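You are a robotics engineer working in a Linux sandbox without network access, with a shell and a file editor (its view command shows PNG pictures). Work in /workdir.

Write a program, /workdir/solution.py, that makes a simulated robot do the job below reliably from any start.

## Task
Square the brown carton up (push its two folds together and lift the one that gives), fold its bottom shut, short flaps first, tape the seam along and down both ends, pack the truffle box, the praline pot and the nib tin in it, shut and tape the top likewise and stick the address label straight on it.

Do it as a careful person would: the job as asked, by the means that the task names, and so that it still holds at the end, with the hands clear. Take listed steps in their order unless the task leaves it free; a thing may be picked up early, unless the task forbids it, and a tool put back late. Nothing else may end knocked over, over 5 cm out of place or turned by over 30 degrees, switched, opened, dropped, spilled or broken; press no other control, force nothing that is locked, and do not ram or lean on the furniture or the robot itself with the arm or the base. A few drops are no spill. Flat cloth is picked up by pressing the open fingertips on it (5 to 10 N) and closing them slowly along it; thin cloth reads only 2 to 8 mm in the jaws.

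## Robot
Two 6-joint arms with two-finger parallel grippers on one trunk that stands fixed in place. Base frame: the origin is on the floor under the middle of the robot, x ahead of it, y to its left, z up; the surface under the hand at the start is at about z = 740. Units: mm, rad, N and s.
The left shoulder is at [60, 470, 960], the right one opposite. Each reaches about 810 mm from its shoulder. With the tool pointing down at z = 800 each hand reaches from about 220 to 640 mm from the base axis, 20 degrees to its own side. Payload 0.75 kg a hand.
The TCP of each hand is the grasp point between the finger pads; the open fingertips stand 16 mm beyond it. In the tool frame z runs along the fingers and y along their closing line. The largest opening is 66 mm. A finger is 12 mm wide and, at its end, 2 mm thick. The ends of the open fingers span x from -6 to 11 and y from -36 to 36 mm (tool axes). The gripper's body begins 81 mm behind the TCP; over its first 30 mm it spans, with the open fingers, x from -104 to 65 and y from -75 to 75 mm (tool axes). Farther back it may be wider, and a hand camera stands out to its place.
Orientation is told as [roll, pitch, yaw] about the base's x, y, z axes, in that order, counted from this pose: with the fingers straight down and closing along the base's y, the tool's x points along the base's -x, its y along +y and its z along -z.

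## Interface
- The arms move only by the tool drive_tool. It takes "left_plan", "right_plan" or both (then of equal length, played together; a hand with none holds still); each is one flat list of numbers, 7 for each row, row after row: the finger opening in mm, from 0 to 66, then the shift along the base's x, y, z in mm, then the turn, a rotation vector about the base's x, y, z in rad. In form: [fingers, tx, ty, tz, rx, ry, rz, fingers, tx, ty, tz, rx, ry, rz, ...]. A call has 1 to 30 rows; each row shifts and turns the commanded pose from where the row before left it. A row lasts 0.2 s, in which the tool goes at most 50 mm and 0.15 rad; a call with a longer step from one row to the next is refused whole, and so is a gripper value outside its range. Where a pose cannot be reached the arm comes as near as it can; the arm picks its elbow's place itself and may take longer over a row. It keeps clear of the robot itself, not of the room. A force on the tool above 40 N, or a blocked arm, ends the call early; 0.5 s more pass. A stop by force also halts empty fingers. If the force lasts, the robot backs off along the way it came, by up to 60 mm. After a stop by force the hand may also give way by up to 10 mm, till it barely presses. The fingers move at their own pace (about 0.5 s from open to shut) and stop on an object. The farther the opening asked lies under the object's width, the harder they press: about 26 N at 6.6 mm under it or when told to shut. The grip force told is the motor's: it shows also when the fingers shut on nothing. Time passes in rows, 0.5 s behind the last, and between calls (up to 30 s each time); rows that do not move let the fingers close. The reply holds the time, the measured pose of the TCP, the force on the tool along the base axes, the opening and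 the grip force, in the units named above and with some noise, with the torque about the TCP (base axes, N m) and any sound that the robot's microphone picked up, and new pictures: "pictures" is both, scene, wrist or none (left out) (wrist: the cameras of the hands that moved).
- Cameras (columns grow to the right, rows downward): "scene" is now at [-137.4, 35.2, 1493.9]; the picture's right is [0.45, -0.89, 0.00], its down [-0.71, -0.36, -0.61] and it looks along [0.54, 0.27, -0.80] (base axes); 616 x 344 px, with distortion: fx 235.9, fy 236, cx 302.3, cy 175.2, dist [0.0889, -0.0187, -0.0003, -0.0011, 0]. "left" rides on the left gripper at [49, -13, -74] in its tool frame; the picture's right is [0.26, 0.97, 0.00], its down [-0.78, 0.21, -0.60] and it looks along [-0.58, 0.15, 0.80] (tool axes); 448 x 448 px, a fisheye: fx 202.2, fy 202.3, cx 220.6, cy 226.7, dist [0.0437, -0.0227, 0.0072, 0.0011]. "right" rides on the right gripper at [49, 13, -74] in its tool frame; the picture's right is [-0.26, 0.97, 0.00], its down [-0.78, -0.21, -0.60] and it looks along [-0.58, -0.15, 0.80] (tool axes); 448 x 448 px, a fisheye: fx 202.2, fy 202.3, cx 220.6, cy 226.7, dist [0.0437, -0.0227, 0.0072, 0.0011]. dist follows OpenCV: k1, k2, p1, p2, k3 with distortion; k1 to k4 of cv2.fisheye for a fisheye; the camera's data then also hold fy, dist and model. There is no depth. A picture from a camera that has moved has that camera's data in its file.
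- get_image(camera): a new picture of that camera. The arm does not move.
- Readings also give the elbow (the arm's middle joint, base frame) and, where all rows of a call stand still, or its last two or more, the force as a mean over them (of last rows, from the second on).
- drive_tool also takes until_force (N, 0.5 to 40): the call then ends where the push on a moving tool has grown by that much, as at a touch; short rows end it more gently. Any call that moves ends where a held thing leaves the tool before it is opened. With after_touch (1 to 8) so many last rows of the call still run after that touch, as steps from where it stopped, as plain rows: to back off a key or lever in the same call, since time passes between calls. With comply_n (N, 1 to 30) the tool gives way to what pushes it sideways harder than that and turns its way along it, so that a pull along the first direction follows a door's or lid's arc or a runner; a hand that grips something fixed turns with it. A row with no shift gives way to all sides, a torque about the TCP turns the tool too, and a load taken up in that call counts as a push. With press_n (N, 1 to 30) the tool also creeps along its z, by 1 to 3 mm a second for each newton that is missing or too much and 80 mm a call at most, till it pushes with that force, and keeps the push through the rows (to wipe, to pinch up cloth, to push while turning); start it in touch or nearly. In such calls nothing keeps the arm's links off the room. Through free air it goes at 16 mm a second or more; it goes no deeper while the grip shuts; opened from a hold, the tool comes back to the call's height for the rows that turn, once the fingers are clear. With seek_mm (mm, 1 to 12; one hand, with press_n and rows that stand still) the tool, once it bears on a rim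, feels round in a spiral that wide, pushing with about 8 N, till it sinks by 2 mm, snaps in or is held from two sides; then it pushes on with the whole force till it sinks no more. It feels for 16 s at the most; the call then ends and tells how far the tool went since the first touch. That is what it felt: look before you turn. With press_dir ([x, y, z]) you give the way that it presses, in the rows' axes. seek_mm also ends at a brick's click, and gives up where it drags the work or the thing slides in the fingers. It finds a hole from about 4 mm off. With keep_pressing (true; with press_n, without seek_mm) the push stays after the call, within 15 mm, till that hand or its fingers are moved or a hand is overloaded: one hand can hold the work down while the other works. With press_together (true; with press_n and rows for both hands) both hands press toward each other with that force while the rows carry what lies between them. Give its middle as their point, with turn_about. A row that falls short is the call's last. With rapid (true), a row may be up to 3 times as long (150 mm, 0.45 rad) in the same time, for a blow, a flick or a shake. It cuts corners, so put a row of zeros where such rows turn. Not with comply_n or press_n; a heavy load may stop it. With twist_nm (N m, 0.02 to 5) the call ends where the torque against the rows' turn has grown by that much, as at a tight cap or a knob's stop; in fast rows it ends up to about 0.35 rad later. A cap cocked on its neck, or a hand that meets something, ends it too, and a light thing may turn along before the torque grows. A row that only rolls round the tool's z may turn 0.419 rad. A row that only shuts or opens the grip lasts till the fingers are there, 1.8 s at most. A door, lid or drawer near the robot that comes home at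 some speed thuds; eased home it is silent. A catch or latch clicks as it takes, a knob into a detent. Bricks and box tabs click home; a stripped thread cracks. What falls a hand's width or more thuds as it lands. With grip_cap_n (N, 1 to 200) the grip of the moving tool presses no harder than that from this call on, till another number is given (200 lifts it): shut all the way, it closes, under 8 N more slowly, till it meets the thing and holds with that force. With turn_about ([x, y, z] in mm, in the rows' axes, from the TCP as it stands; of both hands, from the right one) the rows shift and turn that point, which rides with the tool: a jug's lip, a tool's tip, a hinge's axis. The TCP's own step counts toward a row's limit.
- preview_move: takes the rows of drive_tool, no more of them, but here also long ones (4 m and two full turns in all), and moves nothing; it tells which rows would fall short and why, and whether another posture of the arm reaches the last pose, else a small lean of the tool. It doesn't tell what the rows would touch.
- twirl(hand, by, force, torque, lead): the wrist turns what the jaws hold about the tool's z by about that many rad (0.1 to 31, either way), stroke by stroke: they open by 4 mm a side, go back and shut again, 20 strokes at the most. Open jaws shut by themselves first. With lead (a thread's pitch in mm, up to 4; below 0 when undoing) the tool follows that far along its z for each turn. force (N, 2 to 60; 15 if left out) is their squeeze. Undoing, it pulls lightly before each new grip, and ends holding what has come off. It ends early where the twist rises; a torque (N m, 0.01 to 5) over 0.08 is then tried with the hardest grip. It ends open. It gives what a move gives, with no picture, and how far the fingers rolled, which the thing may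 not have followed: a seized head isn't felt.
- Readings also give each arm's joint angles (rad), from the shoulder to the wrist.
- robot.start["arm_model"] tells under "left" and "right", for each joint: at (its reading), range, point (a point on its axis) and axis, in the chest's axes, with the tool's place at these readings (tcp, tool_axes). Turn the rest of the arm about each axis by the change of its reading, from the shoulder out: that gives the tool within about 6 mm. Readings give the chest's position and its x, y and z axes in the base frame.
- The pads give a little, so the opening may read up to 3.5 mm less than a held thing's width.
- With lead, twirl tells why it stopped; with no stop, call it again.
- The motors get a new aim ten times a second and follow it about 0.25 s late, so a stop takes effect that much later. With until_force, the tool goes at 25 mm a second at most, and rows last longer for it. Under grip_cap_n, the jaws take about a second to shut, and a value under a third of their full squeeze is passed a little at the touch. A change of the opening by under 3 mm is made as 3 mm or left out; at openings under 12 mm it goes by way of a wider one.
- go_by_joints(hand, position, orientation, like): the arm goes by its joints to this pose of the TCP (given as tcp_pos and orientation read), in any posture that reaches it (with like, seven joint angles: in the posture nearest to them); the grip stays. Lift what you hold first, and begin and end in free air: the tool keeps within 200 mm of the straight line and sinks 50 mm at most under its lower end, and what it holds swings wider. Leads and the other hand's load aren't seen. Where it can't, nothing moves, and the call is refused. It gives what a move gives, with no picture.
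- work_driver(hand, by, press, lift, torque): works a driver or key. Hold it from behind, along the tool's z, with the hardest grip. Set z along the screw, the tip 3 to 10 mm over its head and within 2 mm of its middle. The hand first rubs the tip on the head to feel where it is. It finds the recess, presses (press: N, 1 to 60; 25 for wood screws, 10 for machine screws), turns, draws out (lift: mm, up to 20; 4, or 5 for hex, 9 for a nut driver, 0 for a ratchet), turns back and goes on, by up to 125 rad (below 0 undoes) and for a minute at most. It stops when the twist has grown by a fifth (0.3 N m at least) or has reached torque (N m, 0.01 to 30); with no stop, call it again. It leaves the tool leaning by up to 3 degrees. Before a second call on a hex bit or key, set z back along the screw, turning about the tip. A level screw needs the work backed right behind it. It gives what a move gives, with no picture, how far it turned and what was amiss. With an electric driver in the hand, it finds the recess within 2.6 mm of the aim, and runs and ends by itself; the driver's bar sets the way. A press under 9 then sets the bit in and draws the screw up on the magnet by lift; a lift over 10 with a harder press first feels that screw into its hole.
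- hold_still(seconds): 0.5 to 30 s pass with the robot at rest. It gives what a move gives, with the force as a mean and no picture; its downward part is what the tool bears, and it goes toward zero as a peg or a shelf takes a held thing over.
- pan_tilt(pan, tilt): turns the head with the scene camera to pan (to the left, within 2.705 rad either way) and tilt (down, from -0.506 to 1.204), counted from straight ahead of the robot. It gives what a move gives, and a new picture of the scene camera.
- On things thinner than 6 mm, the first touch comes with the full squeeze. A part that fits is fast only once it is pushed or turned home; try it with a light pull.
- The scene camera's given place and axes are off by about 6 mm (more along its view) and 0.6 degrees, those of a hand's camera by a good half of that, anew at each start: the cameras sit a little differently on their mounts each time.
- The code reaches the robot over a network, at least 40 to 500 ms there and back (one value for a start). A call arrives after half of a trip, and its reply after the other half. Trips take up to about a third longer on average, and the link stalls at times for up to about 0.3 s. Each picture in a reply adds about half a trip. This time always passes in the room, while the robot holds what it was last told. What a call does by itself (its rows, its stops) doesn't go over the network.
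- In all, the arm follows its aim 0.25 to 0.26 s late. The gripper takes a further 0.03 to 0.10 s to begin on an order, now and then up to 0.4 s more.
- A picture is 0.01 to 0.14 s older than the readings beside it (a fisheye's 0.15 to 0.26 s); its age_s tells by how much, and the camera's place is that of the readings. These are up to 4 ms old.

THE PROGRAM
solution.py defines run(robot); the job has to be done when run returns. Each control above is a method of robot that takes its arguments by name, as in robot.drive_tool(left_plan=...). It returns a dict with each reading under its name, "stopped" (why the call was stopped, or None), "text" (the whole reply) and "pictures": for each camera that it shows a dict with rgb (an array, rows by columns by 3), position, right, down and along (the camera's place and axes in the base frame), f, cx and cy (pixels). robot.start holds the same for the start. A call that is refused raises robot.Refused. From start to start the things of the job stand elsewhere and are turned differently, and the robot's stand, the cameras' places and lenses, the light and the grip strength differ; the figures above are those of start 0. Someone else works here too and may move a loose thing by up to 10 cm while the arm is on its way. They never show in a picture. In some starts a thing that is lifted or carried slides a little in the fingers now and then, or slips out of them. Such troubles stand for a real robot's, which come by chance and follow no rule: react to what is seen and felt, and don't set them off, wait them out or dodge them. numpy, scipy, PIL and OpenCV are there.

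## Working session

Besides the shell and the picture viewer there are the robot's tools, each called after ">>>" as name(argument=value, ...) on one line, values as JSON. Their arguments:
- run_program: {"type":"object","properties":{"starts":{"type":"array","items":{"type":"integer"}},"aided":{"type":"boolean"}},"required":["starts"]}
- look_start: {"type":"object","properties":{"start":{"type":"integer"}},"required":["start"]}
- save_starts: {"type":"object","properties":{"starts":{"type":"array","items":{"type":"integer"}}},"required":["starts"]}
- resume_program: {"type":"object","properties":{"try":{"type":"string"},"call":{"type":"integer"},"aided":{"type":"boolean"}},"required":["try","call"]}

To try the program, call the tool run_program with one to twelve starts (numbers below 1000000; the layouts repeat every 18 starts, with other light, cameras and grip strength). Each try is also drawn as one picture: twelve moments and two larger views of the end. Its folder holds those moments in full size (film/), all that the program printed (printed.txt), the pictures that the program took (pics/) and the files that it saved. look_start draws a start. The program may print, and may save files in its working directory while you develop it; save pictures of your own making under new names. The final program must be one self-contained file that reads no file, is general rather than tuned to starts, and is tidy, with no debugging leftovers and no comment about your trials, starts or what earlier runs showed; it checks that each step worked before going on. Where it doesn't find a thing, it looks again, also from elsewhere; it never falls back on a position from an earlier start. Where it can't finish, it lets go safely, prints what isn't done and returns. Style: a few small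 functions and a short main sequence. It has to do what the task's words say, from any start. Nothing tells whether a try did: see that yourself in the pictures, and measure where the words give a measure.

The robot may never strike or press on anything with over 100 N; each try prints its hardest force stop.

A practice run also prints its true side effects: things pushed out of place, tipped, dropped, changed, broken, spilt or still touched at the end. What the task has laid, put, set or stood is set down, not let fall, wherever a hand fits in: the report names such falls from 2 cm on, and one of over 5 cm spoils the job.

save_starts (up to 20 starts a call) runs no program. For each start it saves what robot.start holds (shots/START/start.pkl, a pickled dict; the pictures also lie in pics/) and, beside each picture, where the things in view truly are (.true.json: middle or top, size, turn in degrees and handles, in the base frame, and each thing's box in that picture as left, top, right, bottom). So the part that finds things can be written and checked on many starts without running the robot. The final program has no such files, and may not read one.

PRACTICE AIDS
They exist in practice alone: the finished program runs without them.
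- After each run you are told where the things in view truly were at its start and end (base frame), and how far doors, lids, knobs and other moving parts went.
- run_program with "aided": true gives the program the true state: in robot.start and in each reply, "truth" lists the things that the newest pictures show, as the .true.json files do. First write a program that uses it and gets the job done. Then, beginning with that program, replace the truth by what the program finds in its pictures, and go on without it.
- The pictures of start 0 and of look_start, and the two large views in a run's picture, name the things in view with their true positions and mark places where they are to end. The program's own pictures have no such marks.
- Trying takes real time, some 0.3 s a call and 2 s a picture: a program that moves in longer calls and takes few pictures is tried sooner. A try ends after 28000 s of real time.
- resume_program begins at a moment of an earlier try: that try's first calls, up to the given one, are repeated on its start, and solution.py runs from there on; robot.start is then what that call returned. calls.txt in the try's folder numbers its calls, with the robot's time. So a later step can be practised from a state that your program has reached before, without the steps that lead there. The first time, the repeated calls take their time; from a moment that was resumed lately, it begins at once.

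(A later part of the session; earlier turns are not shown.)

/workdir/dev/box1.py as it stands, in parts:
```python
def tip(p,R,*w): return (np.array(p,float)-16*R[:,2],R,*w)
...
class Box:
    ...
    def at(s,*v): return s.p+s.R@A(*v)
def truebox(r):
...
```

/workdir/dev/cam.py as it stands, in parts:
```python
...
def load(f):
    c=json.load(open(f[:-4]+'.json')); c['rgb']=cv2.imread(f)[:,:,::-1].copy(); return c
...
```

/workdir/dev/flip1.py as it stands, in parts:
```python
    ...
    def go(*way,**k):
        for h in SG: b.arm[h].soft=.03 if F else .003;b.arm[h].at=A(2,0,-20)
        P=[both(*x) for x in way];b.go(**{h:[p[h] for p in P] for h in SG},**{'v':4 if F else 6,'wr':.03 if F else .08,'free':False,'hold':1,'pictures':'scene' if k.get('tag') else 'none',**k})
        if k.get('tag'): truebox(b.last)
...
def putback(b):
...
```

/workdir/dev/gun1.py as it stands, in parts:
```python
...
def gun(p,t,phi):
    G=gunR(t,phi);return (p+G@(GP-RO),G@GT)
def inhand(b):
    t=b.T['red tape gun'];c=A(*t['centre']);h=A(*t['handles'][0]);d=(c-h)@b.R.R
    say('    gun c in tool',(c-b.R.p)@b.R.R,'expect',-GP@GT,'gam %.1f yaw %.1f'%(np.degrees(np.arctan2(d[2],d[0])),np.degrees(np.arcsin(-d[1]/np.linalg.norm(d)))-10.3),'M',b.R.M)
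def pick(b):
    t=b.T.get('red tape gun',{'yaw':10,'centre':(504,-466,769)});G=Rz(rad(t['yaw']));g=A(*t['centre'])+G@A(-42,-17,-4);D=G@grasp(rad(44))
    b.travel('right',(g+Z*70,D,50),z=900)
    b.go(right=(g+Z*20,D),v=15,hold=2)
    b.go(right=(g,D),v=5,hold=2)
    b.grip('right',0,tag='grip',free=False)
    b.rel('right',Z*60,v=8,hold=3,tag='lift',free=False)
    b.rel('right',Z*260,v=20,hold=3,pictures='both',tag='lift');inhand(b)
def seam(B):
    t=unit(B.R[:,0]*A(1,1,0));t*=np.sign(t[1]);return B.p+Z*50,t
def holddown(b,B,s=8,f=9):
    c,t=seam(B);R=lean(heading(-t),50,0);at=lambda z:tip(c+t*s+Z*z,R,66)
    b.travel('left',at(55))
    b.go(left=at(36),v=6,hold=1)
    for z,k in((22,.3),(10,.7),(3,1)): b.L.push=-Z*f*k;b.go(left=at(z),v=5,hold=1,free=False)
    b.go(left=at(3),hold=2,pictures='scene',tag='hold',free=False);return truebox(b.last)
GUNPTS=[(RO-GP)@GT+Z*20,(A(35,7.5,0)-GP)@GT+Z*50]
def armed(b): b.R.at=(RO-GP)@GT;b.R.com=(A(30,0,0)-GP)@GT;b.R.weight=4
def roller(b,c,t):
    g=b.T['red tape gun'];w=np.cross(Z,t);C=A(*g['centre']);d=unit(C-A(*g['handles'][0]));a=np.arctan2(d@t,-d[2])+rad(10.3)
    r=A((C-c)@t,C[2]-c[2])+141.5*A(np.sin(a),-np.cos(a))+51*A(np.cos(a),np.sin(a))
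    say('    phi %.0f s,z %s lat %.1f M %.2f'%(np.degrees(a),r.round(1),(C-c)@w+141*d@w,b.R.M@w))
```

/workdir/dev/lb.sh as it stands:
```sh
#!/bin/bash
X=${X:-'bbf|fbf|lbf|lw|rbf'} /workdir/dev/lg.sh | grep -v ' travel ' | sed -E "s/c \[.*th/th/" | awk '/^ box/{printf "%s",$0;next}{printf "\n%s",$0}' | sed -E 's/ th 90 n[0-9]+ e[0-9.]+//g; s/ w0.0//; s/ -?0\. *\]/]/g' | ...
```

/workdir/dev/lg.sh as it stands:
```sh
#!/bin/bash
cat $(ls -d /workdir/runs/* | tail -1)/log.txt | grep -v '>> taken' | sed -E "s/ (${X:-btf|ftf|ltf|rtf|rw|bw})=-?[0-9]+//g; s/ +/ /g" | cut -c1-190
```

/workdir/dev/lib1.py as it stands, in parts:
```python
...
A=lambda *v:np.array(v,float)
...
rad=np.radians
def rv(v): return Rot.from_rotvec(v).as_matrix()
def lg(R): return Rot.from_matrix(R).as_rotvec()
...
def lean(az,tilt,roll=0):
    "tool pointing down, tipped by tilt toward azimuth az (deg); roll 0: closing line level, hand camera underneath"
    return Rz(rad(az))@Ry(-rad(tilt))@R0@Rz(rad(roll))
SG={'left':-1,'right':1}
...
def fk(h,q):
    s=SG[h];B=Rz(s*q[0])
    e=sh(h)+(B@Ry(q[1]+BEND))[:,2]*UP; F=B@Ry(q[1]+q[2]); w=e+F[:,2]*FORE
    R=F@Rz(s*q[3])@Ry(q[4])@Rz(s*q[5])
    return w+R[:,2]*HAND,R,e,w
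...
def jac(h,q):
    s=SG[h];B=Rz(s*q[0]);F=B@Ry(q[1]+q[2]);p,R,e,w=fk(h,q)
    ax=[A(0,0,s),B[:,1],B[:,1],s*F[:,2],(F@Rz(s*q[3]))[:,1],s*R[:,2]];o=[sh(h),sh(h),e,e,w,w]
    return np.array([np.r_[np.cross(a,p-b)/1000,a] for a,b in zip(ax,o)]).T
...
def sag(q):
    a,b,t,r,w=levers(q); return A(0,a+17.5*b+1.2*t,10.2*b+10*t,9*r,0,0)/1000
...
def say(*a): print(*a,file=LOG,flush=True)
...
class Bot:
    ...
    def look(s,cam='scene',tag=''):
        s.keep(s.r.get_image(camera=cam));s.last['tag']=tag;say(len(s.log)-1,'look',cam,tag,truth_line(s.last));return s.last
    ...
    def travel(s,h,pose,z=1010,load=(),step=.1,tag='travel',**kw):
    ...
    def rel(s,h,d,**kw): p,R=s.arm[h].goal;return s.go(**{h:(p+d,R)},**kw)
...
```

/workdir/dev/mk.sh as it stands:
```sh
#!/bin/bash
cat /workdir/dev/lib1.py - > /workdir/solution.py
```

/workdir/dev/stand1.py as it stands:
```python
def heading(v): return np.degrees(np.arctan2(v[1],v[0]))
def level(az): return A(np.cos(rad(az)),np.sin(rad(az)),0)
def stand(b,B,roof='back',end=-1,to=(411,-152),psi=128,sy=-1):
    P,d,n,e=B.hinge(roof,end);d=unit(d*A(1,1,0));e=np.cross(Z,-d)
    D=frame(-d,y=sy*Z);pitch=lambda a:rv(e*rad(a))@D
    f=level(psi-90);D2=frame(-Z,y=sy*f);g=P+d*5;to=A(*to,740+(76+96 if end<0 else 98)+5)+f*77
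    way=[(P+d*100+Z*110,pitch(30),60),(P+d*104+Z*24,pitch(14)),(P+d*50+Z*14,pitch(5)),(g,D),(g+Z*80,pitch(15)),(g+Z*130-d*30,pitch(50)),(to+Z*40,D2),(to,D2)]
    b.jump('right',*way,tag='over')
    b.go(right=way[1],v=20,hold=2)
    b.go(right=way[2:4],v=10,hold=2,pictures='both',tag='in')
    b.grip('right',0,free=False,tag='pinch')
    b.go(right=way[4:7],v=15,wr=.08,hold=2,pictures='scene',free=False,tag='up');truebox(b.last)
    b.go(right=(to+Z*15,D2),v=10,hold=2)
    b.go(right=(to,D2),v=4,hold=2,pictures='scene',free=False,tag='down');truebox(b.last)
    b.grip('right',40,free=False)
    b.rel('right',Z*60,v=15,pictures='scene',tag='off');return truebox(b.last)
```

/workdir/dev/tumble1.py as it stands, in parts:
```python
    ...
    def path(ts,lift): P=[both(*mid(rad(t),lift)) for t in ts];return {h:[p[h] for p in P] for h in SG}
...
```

View /tmp/m.png

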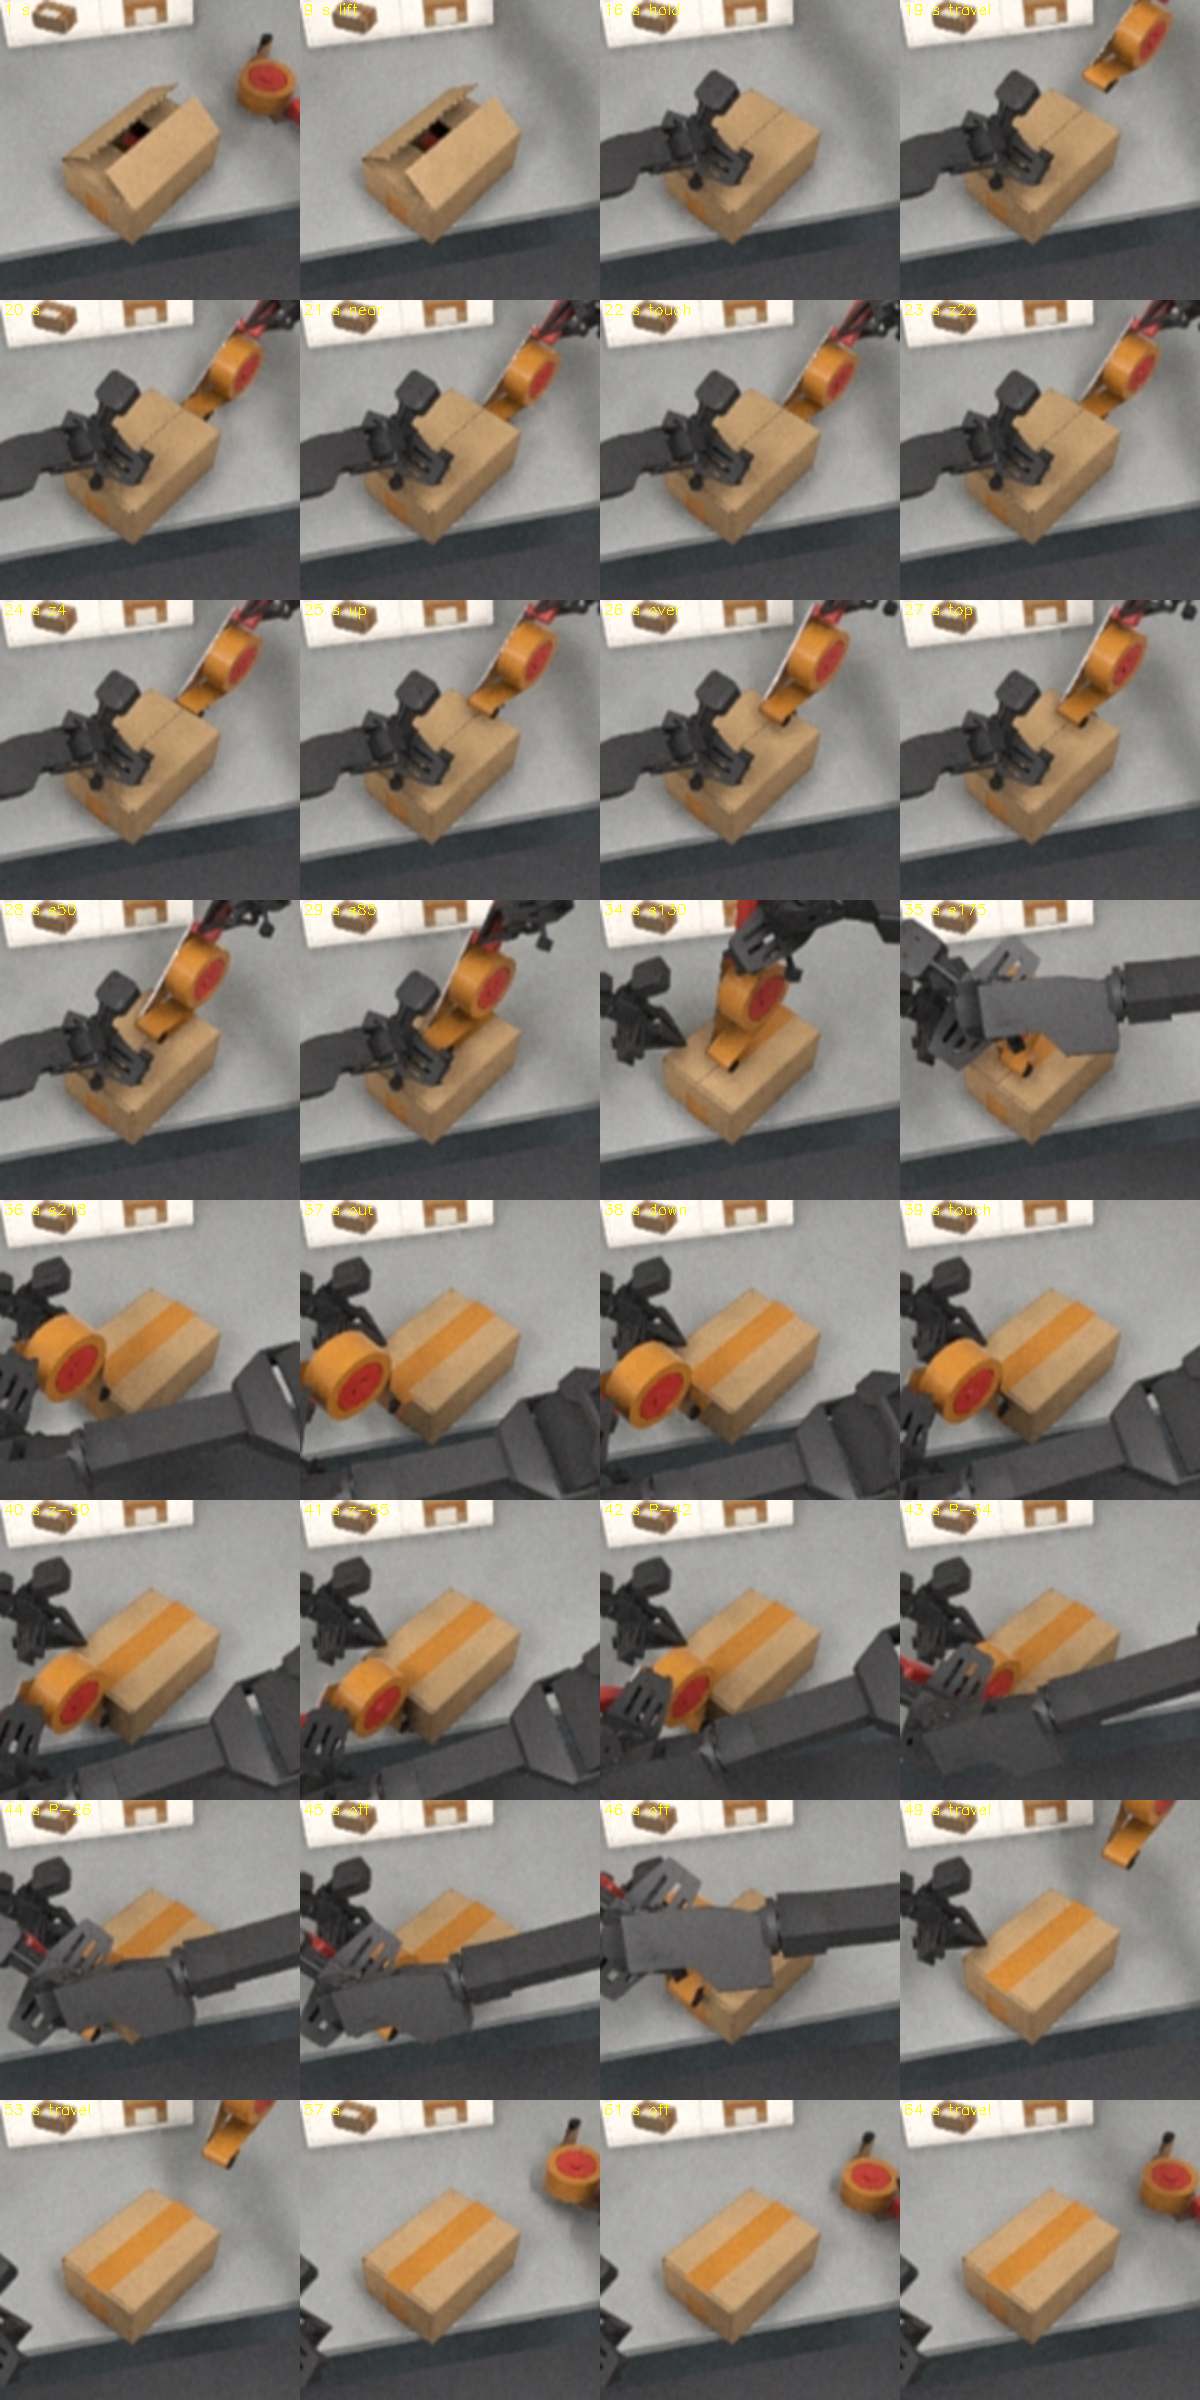

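```bash
cd /workdir
python3 - <<'E'
import pickle,sys,numpy as np
sys.path.insert(0,'dev')
from lib1 import *
L=pickle.load(open('runs/056_start0/log.pkl','rb'))
print(L[22]['text']);print(L[22].keys())
t=A(-.58,.81,0);w=np.cross(Z,t)
for i in list(range(4,10))+list(range(19,30))+list(range(34,47)):
    r=L[i];q=r['qr_right'];W=np.r_[r['right_ft_force'],r['right_moment']]
    qc=q-sag(q)-jac('right',q).T@W/K
    p,R=fk('right',qc)[:2];p0,R1=fk('right',r['qc_right'])[:2]
    print(i,r.get('tag'),((p-p0)@np.c_[t,w,Z]).round(0),np.degrees(lg(R@R1.T)@np.c_[t,w,Z]).round(1),(1000*(qc-r['qc_right'])).round())
E
```

```text
time_s: 877.7
left_tcp_pos: [381.8, -127.5, 852.0]
left_orientation: [0.087, -0.826, -1.014]
left_ft_force: [-0.7, 1.0, 15.6]
left_mean force: [-0.49, 1.01, 15.67]
left_moment: [-0.07, -0.02, 0.02]
left_width: 65.5
left_finger_force: 0.1
left_joint angles: [1.126, 0.841, 0.0, 1.173, -0.506, 0.354, 0.555]
left_elbow: [172.8, 232.1, 1115.9]
right_tcp_pos: [559.8, -392.0, 914.9]
right_orientation: [0.952, -0.457, 0.009]
right_ft_force: [10.8, -5.7, -7.9]
right_mean force: [10.63, -4.17, -7.39]
right_moment: [-0.35, -0.21, 0.23]
right_width: 21.6
right_finger_force: 25.6
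right_joint angles: [-0.187, 0.552, 0.0, 1.602, 1.145, 1.199, -1.016]
right_elbow: [263.9, -508.7, 1183.9]
right joints allow a turn about the tool's z of: [4.014, -1.92]
chest position: [-0.0, -0.1, 960.0]
chest axes: [[1.0, 0.0, 0.0001], [0.0, 1.0, 0.0], [-0.0001, 0.0, 1.0]]
head pan, tilt: [-0.201, 0.949]
dict_keys(['stopped', 'text', 'time_s', 'left_tcp_pos', 'left_orientation', 'left_ft_force', 'left_mean force', 'left_moment', 'left_width', 'left_finger_force', 'left_joint angles', 'left_elbow', 'right_tcp_pos', 'right_orientation', 'right_ft_force', 'right_mean force', 'right_moment', 'right_width', 'right_finger_force', 'right_joint angles', 'right_elbow', "right joints allow a turn about the tool's z of", 'chest position', 'chest axes', 'head pan, tilt', 'truth', 'pictures', 'q_left', 'qr_left', 'qc_left', 'dir_left', 'q_right', 'qr_right', 'qc_right', 'dir_right', 'tag'])
4 travel [-5.  4.  1.] [-0.  -0.1 -0. ] [-25.  -2.  -4. -78.   2.  60.]
5  [-0. -4.  4.] [-1.2  0.2  0.1] [ 3. -4. -3. -7. 14. 13.]
6  [ 2. -2.  3.] [-0.6 -0.1 -0.1] [  7. -10.   3.  -1.   2.  13.]
7 grip [ 2. -4.  4.] [-0.5  0.3  0.2] [ 13. -11.   1.  12.   0.  -2.]
8 lift [ -0. -10.   6.] [-1.7  1.1  0.8] [ 14.   1. -11.  27.  26. -25.]
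9 lift [ 4. -8. 10.] [-2.5 -0.1  0.5] [ 13.  -3. -13.  35. -14.  -5.]
19 travel [-9. -3. 16.] [-2.  -0.7 -2.8] [-12. -14.  -8.  42. -18.  18.]
20  [ 0.  0. -1.] [0.6 0.7 0.4] [  3.  -2.  -3. -17.  -3.   4.]
21 near [29. -2. -6.] [ 1.  -2.4  5.5] [ 40.  19.  -3. -15.  62.   3.]
22 touch [54. -7.  1.] [ 0.9 -3.3  6.2] [ 84. -21.  51.  11.  41.   8.]
23 z22 [53. -7.  6.] [-0.7 -3.5  5.2] [ 81. -33.  69.  47.  29. -16.]
24 z4 [57. -4.  3.] [-0.2 -2.5  5.6] [ 87. -48.  90.  32.  18. -22.]
25 up [31. -4.  6.] [-1.2 -1.9  0.6] [ 46. -52.  88.  54. -28. -19.]
26 over [51.  4. -7.] [2.8 0.1 5.3] [ 92. -47.  70. -37.  -2.  20.]
27 top [ 24.   4. -12.] [1.8 2.7 0.6] [ 55. -50.  86. -35. -75.  -5.]
28 s50 [ 34.  10. -40.] [4.1 4.9 4.9] [ 88.  -8.  95. -79. -72. -38.]
29 s85 [ 28.   8. -34.] [2.6 4.9 3.2] [ 92.  -3.  87. -79. -92.  -1.]
34 s130 [ 27.   4. -19.] [0.2 2.5 0.2] [ 101.   19.   41. -161.  -37.  176.]
35 s175 [ 45.   7. -17.] [ 0.4 -0.5  1.9] [ 89.  68. -40.  -7.  15.  63.]
36 s218 [ 54.   8. -16.] [-2.9  1.6  4.4] [  88.  117. -123.  -55.   16.   14.]
37 out [ 45.   4. -14.] [-3.6  2.2  2.5] [  68.  156. -203.  -74.   45.  -22.]
38 down [ 44.   7. -19.] [-1.8  2.2  2.4] [  67.  156. -202.  -47.   57.  -36.]
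39 touch [-48.  -6. -33.] [ 1.5  7.2 -9.5] [-65.  72.  29. -36. 102.  45.]
40 z-30 [-53.  -7. -24.] [-0.3  7.5 -8. ] [-67.  38.  78. -62.  72.  63.]
41 z-55 [-28.  -3. -17.] [-1.8  5.4 -1.9] [-24.  12.  95. -77.   6.  64.]
42 P-42 [-60.  -3. -34.] [ 2.   6.5 -8.1] [-76.  32.  95. -37.  52.  63.]
43 P-34 [-67.  -3. -32.] [ 2.7  6.7 -8.5] [-90.  26.  93. -45.  54.  51.]
44 P-26 [-56.  -3. -32.] [ 2.4  5.9 -6.3] [-76.  24.  87. -57.  29.  48.]
45 off [ -8.  -1. -16.] [-2.2  2.2  2. ] [ -0.  -9.  95. -86. -71.  57.]
46 off [-35.  -2. -30.] [ 0.5  5.9 -2.7] [-33. -17. 146. -77. -26.  47.]
```

```bash
cd /workdir; tail -1 runs/056*/calls.txt; cat > dev/e32.py <<'E'
def ends_look(b,B):
    c,t=seam(B)
    for h in SG:
        d=t*SG[h];b.travel(h,(c-d*190+Z*25,lean(heading(d)+(15 if h=='left' else 0),45),66),z=900,pictures='wrist',tag='end')
def main(b):
    B=truebox(b.look());say(b.r.preview_move(right_plan=[50,0,0,0,0,0,0]));say(b.r.preview_move(right_plan=[50,10,0,0,0,0,0,50,800,0,0,0,0,0])['text']);ends_look(b,B)
E
cat dev/box1.py dev/stand1.py dev/fold1.py dev/gun1.py dev/e32.py | dev/mk.sh; python3 dev/dry.py 056 -1
```

```text
424 994.8 s drive_tool
ok
```

>>> resume_program(try="056_start0", call=424, aided=true)

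```text
start 0: the program ran to its end; ended at 1005 s after 7 calls; force stops 0; side effects: none; picture: runs/057_start0/film.png
truly, at the start (base frame, mm): truffle box middle [578.0, 88.0, 757.0], turned 3.0 degrees; brown carton inside top [438.0, -55.0, 818.0], turned -90.0 degrees; praline pot middle [405.0, 134.0, 773.0], turned 6.0 degrees; nib tin middle [380.0, 346.0, 776.0], turned 5.0 degrees; address label middle [615.0, 200.0, 815.0], turned -90.0 degrees; brown carton left bottom flap middle [398.0, -20.0, 748.0], turned to 0.0 degrees (shut 90.0, open 0.0); brown carton front bottom flap middle [394.0, -55.0, 742.0], turned to 0.0 degrees (shut 90.0, open 0.0); brown carton back bottom flap middle [394.0, -205.0, 751.0], turned to 0.0 degrees (shut 90.0, open 0.0); brown carton left wall middle [480.0, -20.0, 748.0], turned to 2.0 degrees (shut 90.0, open 0.0); brown carton back wall middle [480.0, -205.0, 751.0], turned to 178.0 degrees (shut 90.0, open 0.0); brown carton left top flap middle [562.0, -20.0, 748.0], turned to 0.0 degrees (shut 90.0, open 0.0); brown carton front top flap middle [566.0, -55.0, 742.0], turned to 0.0 degrees (shut 90.0, open 0.0)
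truly, at the end (base frame, mm): brown carton middle [451.0, -111.0, 790.0], turned -54.0 degrees; address label middle [615.0, 200.0, 815.0], turned -90.0 degrees; brown carton right wall middle [454.0, -247.0, 790.0], turned to 89.5 degrees (shut 90.0, open 0.0); brown carton left wall middle [324.0, -65.0, 790.0], turned to 89.5 degrees (shut 90.0, open 0.0); brown carton right top flap middle [432.0, -216.0, 834.0], turned to 90.0 degrees (shut 90.0, open 0.0); brown carton left top flap middle [346.0, -96.0, 834.0], turned to 89.9 degrees (shut 90.0, open 0.0); brown carton right bottom flap middle [432.0, -216.0, 745.0], turned to 89.7 degrees (shut 90.0, open 0.0); red tape gun middle [508.0, -465.0, 769.0], turned 10.0 degrees; brown carton front top flap middle [420.0, -133.0, 838.0], turned to 90.3 degrees (shut 90.0, open 0.0); brown carton back top flap middle [358.0, -179.0, 838.0], turned to 90.2 degrees (shut 90.0, open 0.0); brown carton back wall middle [327.0, -201.0, 790.0], turned to 90.5 degrees (shut 90.0, open 0.0); leaflet middle [889.0, -160.0, 873.0], turned -90.0 degrees; label feeder middle [641.0, 200.0, 777.0], turned -90.0 degrees
truly, parts that move: brown carton left bottom flap turns from 90 (shut) to 0 (open) degrees: 0 at the start, 0 to 0 on the way, 0 at the end; brown carton front bottom flap turns from 90 (shut) to 0 (open) degrees: 0 at the start, 0 to 0 on the way, 0 at the end; brown carton back bottom flap turns from 90 (shut) to 0 (open) degrees: 0 at the start, 0 to 0 on the way, 0 at the end; brown carton left wall turns from 90 (shut) to 0 (open) degrees: 2 at the start, 2 to 89.5 on the way, 89.5 at the end; brown carton back wall turns from 90 (shut) to 0 (open) degrees: 178 at the start, 90.5 to 178 on the way, 90.5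 at the end; brown carton left top flap turns from 90 (shut) to 0 (open) degrees: 0 at the start, 0 to 90 on the way, 89.9 at the end; brown carton front top flap turns from 90 (shut) to 0 (open) degrees: 0 at the start, 0 to 90.3 on the way, 90.3 at the end; brown carton right top flap turns from 90 (shut) to 0 (open) degrees: 87.5 at the start, 87.5 to 90 on the way, 90 at the end
```

```bash
cd /workdir; cat $(ls -d runs/* | tail -1)/log.txt | cut -c1-700 | head; S=500 N=2 python3 dev/show.py - left,right
```

```text
   >> taken
1 look scene  btf=90 ftf=90 ltf=90 lw=90 rtf=90
    box [ 389. -156.  790.] a [-0.58  0.81  0.  ] c [0. 0. 1.] th 90 n8 e0.9
{'stopped': None, 'text': 'every row is in reach', 'every row is in reach': '', 'truth': [{'name': 'brown carton', 'centre': [451.0, -111.0, 790.0], 'size': [220.0, 96.0, 4.0], 'yaw': -54.0, 'tilt': 90, 'foot_top_z': [742.0, 838.0]}, {'name': 'praline pot', 'centre': [398.0, -114.0, 780.0], 'size': [54.0, 54.0, 67.0], 'yaw': 9.0, 'tilt': 7, 'foot_top_z': [742.0, 818.0]}, {'name': 'address label', 'centre': [615.0, 200.0, 815.0], 'size': [76.0, 114.0, 0.0], 'yaw': -90.0, 'tilt': 0, 'foot_top_z': [814.0, 816.0]}, {'name': 'brown carton left wall', 'centre': [324.0, -65.0, 790.0], 'moves': 'turns', 'axis': [0.0, 0.0, -1.0], 'pivot': [264.0, -111.0, 790.0], 'now': 89.5, 'shut_open': [90.0, 0.0]}
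right hand would fall short: row 2 (row 2: the arm is stretched; short by 543.0 mm and 0.0 rad; no clear posture reaches the last pose from here)
3 end t998  L [277   0 860] e[-1.3  1.8 -5.4] 0.6d F[-3  7  2] w66.0 | btf=90 ftf=90 ltf=90 lw=90 rtf=90
5 end t1005  R [ 499 -309  864] e[-0.7  2.1 -1.5] 0.6d F[-6  0  1] w65.8 | btf=90 ftf=90 ltf=90 lw=90 rbf=90 rtf=90
```

View /tmp/m.png

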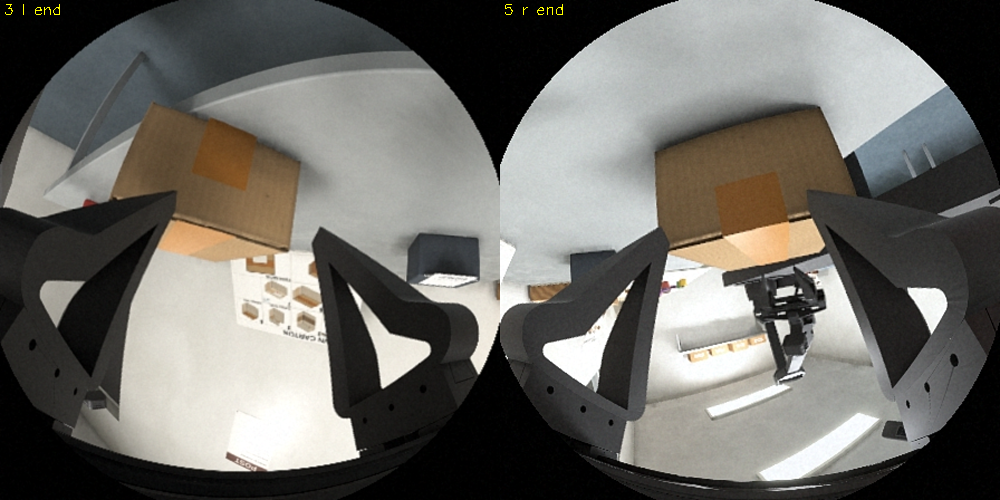

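```bash
cd /workdir
cat > dev/tape2.py <<'E'
def tape(b,B,resume=False):
    if not resume: B=holddown(b,B)
    c,t=seam(B);w=np.cross(Z,t);armed(b);a=b.R
    if resume: a.cmd=(a.cmd[0]+Z*0,a.cmd[1])
    def roll(*way,n=None,press=0,gain=.7,tag='',**k):
        "way: (s,z,phi,force along t,force down)"
        if press: k.update(press_n=press,press_dir=[*map(float,n)])
        r=b.go(right=[(*gun(c+t*s+Z*z,t,P),0,t*ft-Z*fz) for s,z,P,ft,fz in way],**{'v':5,'wr':.05,'hold':1,'free':False,'pictures':'scene','tag':tag,**k});roller(b,c,t)
        p,R=a.goal;e=a.p+a.R@a.at-p-R@a.at;dp=a.p-p
        if n is not None: dp=dp-n*(n@e)
        a.cmd=(a.cmd[0]+gain*dp,rv(gain*lg(a.R@R.T))@a.cmd[1]);say('    phi e',(e@np.c_[t,w,Z]).round(1));return e
    b.travel('right',gun(c-t*164+Z*10,t,45),z=930,load=GUNPTS,step=.07,pictures='both');inhand(b)
    roll((-149,-46,45,0,0),v=15,hold=2)
    roll((-132,-46,45,0,0),hold=2,tag='near')
    roll((-126,-46,45,0,0),(-126,-46,45,2.5,0),(-126,-46,45,5,0),n=t,hold=2,tag='touch')
    roll((-126,-46,45,5,0),n=t,press=4,hold=4,tag='press')
    roll((-126,-25,45,5,0),n=t,press=4,v=3,tag='leg')
    roll((-126,-3,45,5,0),n=t,press=4,v=3,tag='leg')
    roll(*[(-114-12*np.cos(k),12*np.sin(k),45,5*np.cos(k)**2,6*np.sin(k)) for k in rad([22,45,68,90])],v=2,n=-Z,hold=2,tag='edge')
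    for s,P in((-100,40),(-65,30),(-30,20)): roll((s,12,P,0,6),n=-Z,press=3,tag='s%d'%s)
    b.L.push=0*Z;b.rel('left',Z*45+t*30,v=8,tag='Loff',free=False)
    R=lean(heading(-t)-45,50);at=lambda z:tip(c+t*60-w*58+Z*z,R,0)
    b.go(left=at(40),v=15,hold=1);b.go(left=at(8),v=6,hold=1);b.L.push=-Z*9;b.go(left=at(3),v=3,hold=2,free=False,tag='Lhold')
    for s,P in((10,0),(45,-22),(78,-42),(104,-50)): roll((s,12,P,0,6),n=-Z,press=3,tag='s%d'%s)
    roll((114,12,-50,0,6),(122,9,-51,0,4),(128,3,-52,0,1),(129,-3,-52,0,0),v=3,n=t,hold=2,gain=.9,tag='edge')
    roll((126,-5,-52,0,0),(126,-5,-52,-2.5,0),(126,-5,-52,-5,0),n=t,hold=2,tag='touch')
    roll((126,-5,-52,-5,0),n=-t,press=4,hold=3,tag='press')
    for z in(-27,-48): roll((126,z,-52,-5,0),n=-t,press=4,v=3,tag='leg')
    for P in(-42,-34,-26): roll((114+max(12,23*np.cos(rad(P))+13.5*np.sin(rad(P))),-48,P,-5,0),n=t,tag='P%d'%P)
    roll((135,-48,-26,-2,0),(140,-48,-26,0,0),(160,-45,-26,0,0),tag='off');roll((160,40,-26,0,0),v=10,tag='off')
    b.travel('right',gun(c-t*164+Z*100,t,10),z=960,load=GUNPTS,step=.07,pictures='both')
    b.L.push=0*Z;b.rel('left',Z*45,v=8,tag='Loff',free=False)
def ends_look(b,B):
    c,t=seam(B)
    for h in SG:
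        d=t*SG[h];b.travel(h,(c-d*190+Z*45,lean(heading(d)+(15 if h=='left' else 0),35),66),z=900,pictures='both',tag='end')
E
cat > dev/e31.py <<'E'
def main(b):
    B=truebox(b.look());pick(b);tape(b,B);putback(b);ends_look(b,B)
E
cat dev/box1.py dev/stand1.py dev/fold1.py dev/gun1.py dev/tape2.py dev/flip1.py dev/e31.py | dev/mk.sh; python3 dev/dry.py 055 -1
```

```text
ok
```

>>> resume_program(try="055_start0", call=360, aided=true)

```text
start 0: the program ran to its end; ended at 912 s after 35 calls; force stops 0; side effects: order box right top is still touched; order gun is still touched; order box back top is still touched; order box front top is still touched; picture: runs/058_start0/film.png
truly, at the start (base frame, mm): truffle box middle [578.0, 88.0, 757.0], turned 3.0 degrees; brown carton inside top [438.0, -55.0, 818.0], turned -90.0 degrees; praline pot middle [405.0, 134.0, 773.0], turned 6.0 degrees; nib tin middle [380.0, 346.0, 776.0], turned 5.0 degrees; address label middle [615.0, 200.0, 815.0], turned -90.0 degrees; brown carton left bottom flap middle [398.0, -20.0, 748.0], turned to 0.0 degrees (shut 90.0, open 0.0); brown carton front bottom flap middle [394.0, -55.0, 742.0], turned to 0.0 degrees (shut 90.0, open 0.0); brown carton back bottom flap middle [394.0, -205.0, 751.0], turned to 0.0 degrees (shut 90.0, open 0.0); brown carton left wall middle [480.0, -20.0, 748.0], turned to 2.0 degrees (shut 90.0, open 0.0); brown carton back wall middle [480.0, -205.0, 751.0], turned to 178.0 degrees (shut 90.0, open 0.0); brown carton left top flap middle [562.0, -20.0, 748.0], turned to 0.0 degrees (shut 90.0, open 0.0); brown carton front top flap middle [566.0, -55.0, 742.0], turned to 0.0 degrees (shut 90.0, open 0.0)
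truly, at the end (base frame, mm): brown carton middle [443.0, 28.0, 790.0], turned -53.0 degrees; brown carton inside top [382.0, -19.0, 748.0], turned -53.0 degrees; address label middle [615.0, 200.0, 815.0], turned -90.0 degrees; brown carton back top flap middle [346.0, -48.0, 862.0], turned to 51.9 degrees (shut 90.0, open 0.0); brown carton front top flap middle [413.0, 5.0, 838.0], turned to 90.2 degrees (shut 90.0, open 0.0); red tape gun middle [402.0, -172.0, 903.0], turned -71.0 degrees; brown carton right wall middle [450.0, -108.0, 790.0], turned to 89.6 degrees (shut 90.0, open 0.0); brown carton back wall middle [322.0, -66.0, 790.0], turned to 90.4 degrees (shut 90.0, open 0.0); brown carton left top flap middle [338.0, 39.0, 834.0], turned to 89.9 degrees (shut 90.0, open 0.0); brown carton left wall middle [314.0, 70.0, 790.0], turned to 89.6 degrees (shut 90.0, open 0.0); label feeder middle [641.0, 200.0, 777.0], turned -90.0 degrees
truly, parts that move: brown carton left bottom flap turns from 90 (shut) to 0 (open) degrees: 0 at the start, 0 to 0 on the way, 0 at the end; brown carton front bottom flap turns from 90 (shut) to 0 (open) degrees: 0 at the start, 0 to 0 on the way, 0 at the end; brown carton back bottom flap turns from 90 (shut) to 0 (open) degrees: 0 at the start, 0 to 0 on the way, 0 at the end; brown carton left wall turns from 90 (shut) to 0 (open) degrees: 2 at the start, 2 to 89.6 on the way, 89.6 at the end; brown carton back wall turns from 90 (shut) to 0 (open) degrees: 178 at the start, 90.4 to 178 on the way, 90.4 at the end; brown carton left top flap turns from 90 (shut) to 0 (open) degrees: 0 at the start, 0 to 90.1 on the way, 89.9 at the end; brown carton front top flap turns from 90 (shut) to 0 (open) degrees: 0 at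 the start, 0 to 90.4 on the way, 90.2 at the end; brown carton right top flap turns from 90 (shut) to 0 (open) degrees: 87.5 at the start, 87.5 to 94.1 on the way, 93.9 at the end
```

```bash
cd /workdir; cat > dev/lt.sh <<'E'
#!/bin/bash
X='bbf|fbf|lbf|lw|rbf|ltf|rtf|btf|ftf' /workdir/dev/lb.sh | awk '/^ phi/{printf "%s",$0;next}{printf "\n%s",$0}' | sed -E 's/ t[0-9]+ R \[[^]]*\] e\[[^]]*\]//; s/ w2[0-9.]+ \|//' | cut -c1-200
E
chmod +x dev/lt.sh; dev/lt.sh | tail -n +10; python3 - <<'E'
import pickle,glob,os
L=pickle.load(open(sorted(glob.glob('/workdir/runs/*'))[-1]+'/log.pkl','rb'));i=[k for k,r in enumerate(L) if r.get('tag')=='end']
os.system("S=400 N=4 W=70 C='[390,-160,820]' python3 dev/show.py - scene,left,right "+' '.join(map(str,i)))
E
```

```text
12 t852 L [ 378 -140 890] e[ 0.8 -0.1 3.8] 0.3d F[ 1 -1 3] w65.5 | 
13 t854 L [ 377 -139 873] e[0.2 0.6 0.6] 0.4d F[ 1 -1 6] w65.8 | 
14 t855 L [ 376 -138 858] e[-1.7 1.8 -2.5] 1.3d F[ 0 -1 11] w65.8 | 
15 t856 L [ 376 -138 854] e[-1.5 1.1 0.6] 0.9d F[ 2 -4 15] w65.5 | 
16 hold t857 L [ 376 -138 854] e[-1.7 1.1 0.3] 0.9d F[ 2 -4 15] w65.5 | box [ 389. -156. 790.] a [-0.58 0.81]
 gun c in tool [ 26.45 -12.68 36.3 ] expect [ 26.36 -12.5 35.23] gam 52.9 yaw 0.5 M [-0.05 -0.04 0.15]
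20 1.0d F[ 1 -1 -1] phi 45 s,z [-150.7 -47.9] lat -3.7 M 0.09 phi e [ 0.3 -3.1 0.9]
21 near 0.7d F[ 9 -3 -8] phi 45 s,z [-132.6 -51.2] lat -1.6 M 0.06 phi e [ 0.8 -0.2 -2.6]
 >> heard: rip
22 touch 1.8d F[ 7 -6 -7] phi 43 s,z [-125.4 -49.1] lat -4.3 M 0.96 phi e [ 6.8 -1. 7.4]
 >> heard: snap, rip
23 press 0.9d F[ 7 -5 -6] phi 41 s,z [-125.4 -52.2] lat -5.8 M 0.65 phi e [ 7.3 -3.2 5.4]
 >> heard: snap, rip
24 leg 1.2d F[ 7 -5 -10] phi 39 s,z [-125.3 -42.4] lat 0.8 M 0.96 phi e [11.7 2.2 -0.9]
 >> heard: rip
25 leg 1.5d F[ 8 -6 -8] phi 37 s,z [-125.9 -22. ] lat -1.9 M 1.01 phi e [12.5 -1.1]
26 edge 8.6d F[10 -2 -6] phi 35 s,z [-134.6 -43.5] lat 30.5 M -0.08 phi e [-15.1 28. -46.5]
 >> heard: snap, rip
27 s-100 4.0d F[ 9 -5 -6] phi 33 s,z [-125.9 -60.9] lat 13.6 M 0.43 phi e [-20.1 12.1 -65.1]
 >> heard: rip
28 s-65 1.9d F[10 -6 -1] phi 21 s,z [-95.2 -89. ] lat 1.6 M 0.45 phi e [-11.9 -3.7 -85.3]
29 s-30 2.5d F[ 9 -7 4] phi 13 s,z [-58.3 -87.9] lat -3.9 M 0.49 phi e [ -9.9 -12.3 -89.9]
30 Loff t898 L [ 360 -115 896] e[ 0.4 0. -2.5] 0.5d F[ 4 -10 -5] w65.5 | 
31 t900 L [395 -65 892] e[-8.7 -3.6 1.2] 0.8d F[-8 6 3] | 
32 t902 L [398 -66 860] e[-5.1 -4.2 1.4] 0.8d F[-2 1 5] | 
33 Lhold t903 L [401 -59 846] e[-2.8 2.3 -7.4] 3.8d F[-1 -4 16] | 
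34 s10 1.1d F[ 2 -11 7] phi -6 s,z [-13.7 -88.1] lat -2.4 M 1.29 phi e [ -1.7 -7.8 -97.5]
 >> heard: snap
 >> stopped in row 17 (right hand): the arm was blocked; the commanded pose is now the measured one
35 s45 10.8d F[2 2 1] phi -19 s,z [-19.1 -87.4] lat 17.0 M 0.19 phi e [ 0. 0.]
Traceback (most recent call last):
 File "solution.py", line 179, in run
 try: main(b)
 ~~~~^^^
 File "solution.py", line 369, in main
 B=truebox(b.look());pick(b);tape(b,B);putback(b);ends_look(b,B)
 ~~~~^^^^^
 File "solution.py", line 325, in tape
 for s,P in((10,0),(45,-22),(78,-42),(104,-50)): roll((s,12,P,0,6),n=-Z,press=3,tag='s%d'%s)
 ~~~~^^^^^^^^^^^^^^^^^^^^^^^^^^^^^^^^^^^^^^^
 File "solution.py", line 309, in roll
 r=b.go(right=[(*gun(c+t*s+Z*z,t,P),0,t*ft-Z*fz) for s,z,P,ft,fz in way],**{'v':5,'wr':.05,'hold':1,'free':False,'pictures':'scene','tag':tag,**k});roller(b,c,t)
TypeError: 'NoneType' object is not callable
```

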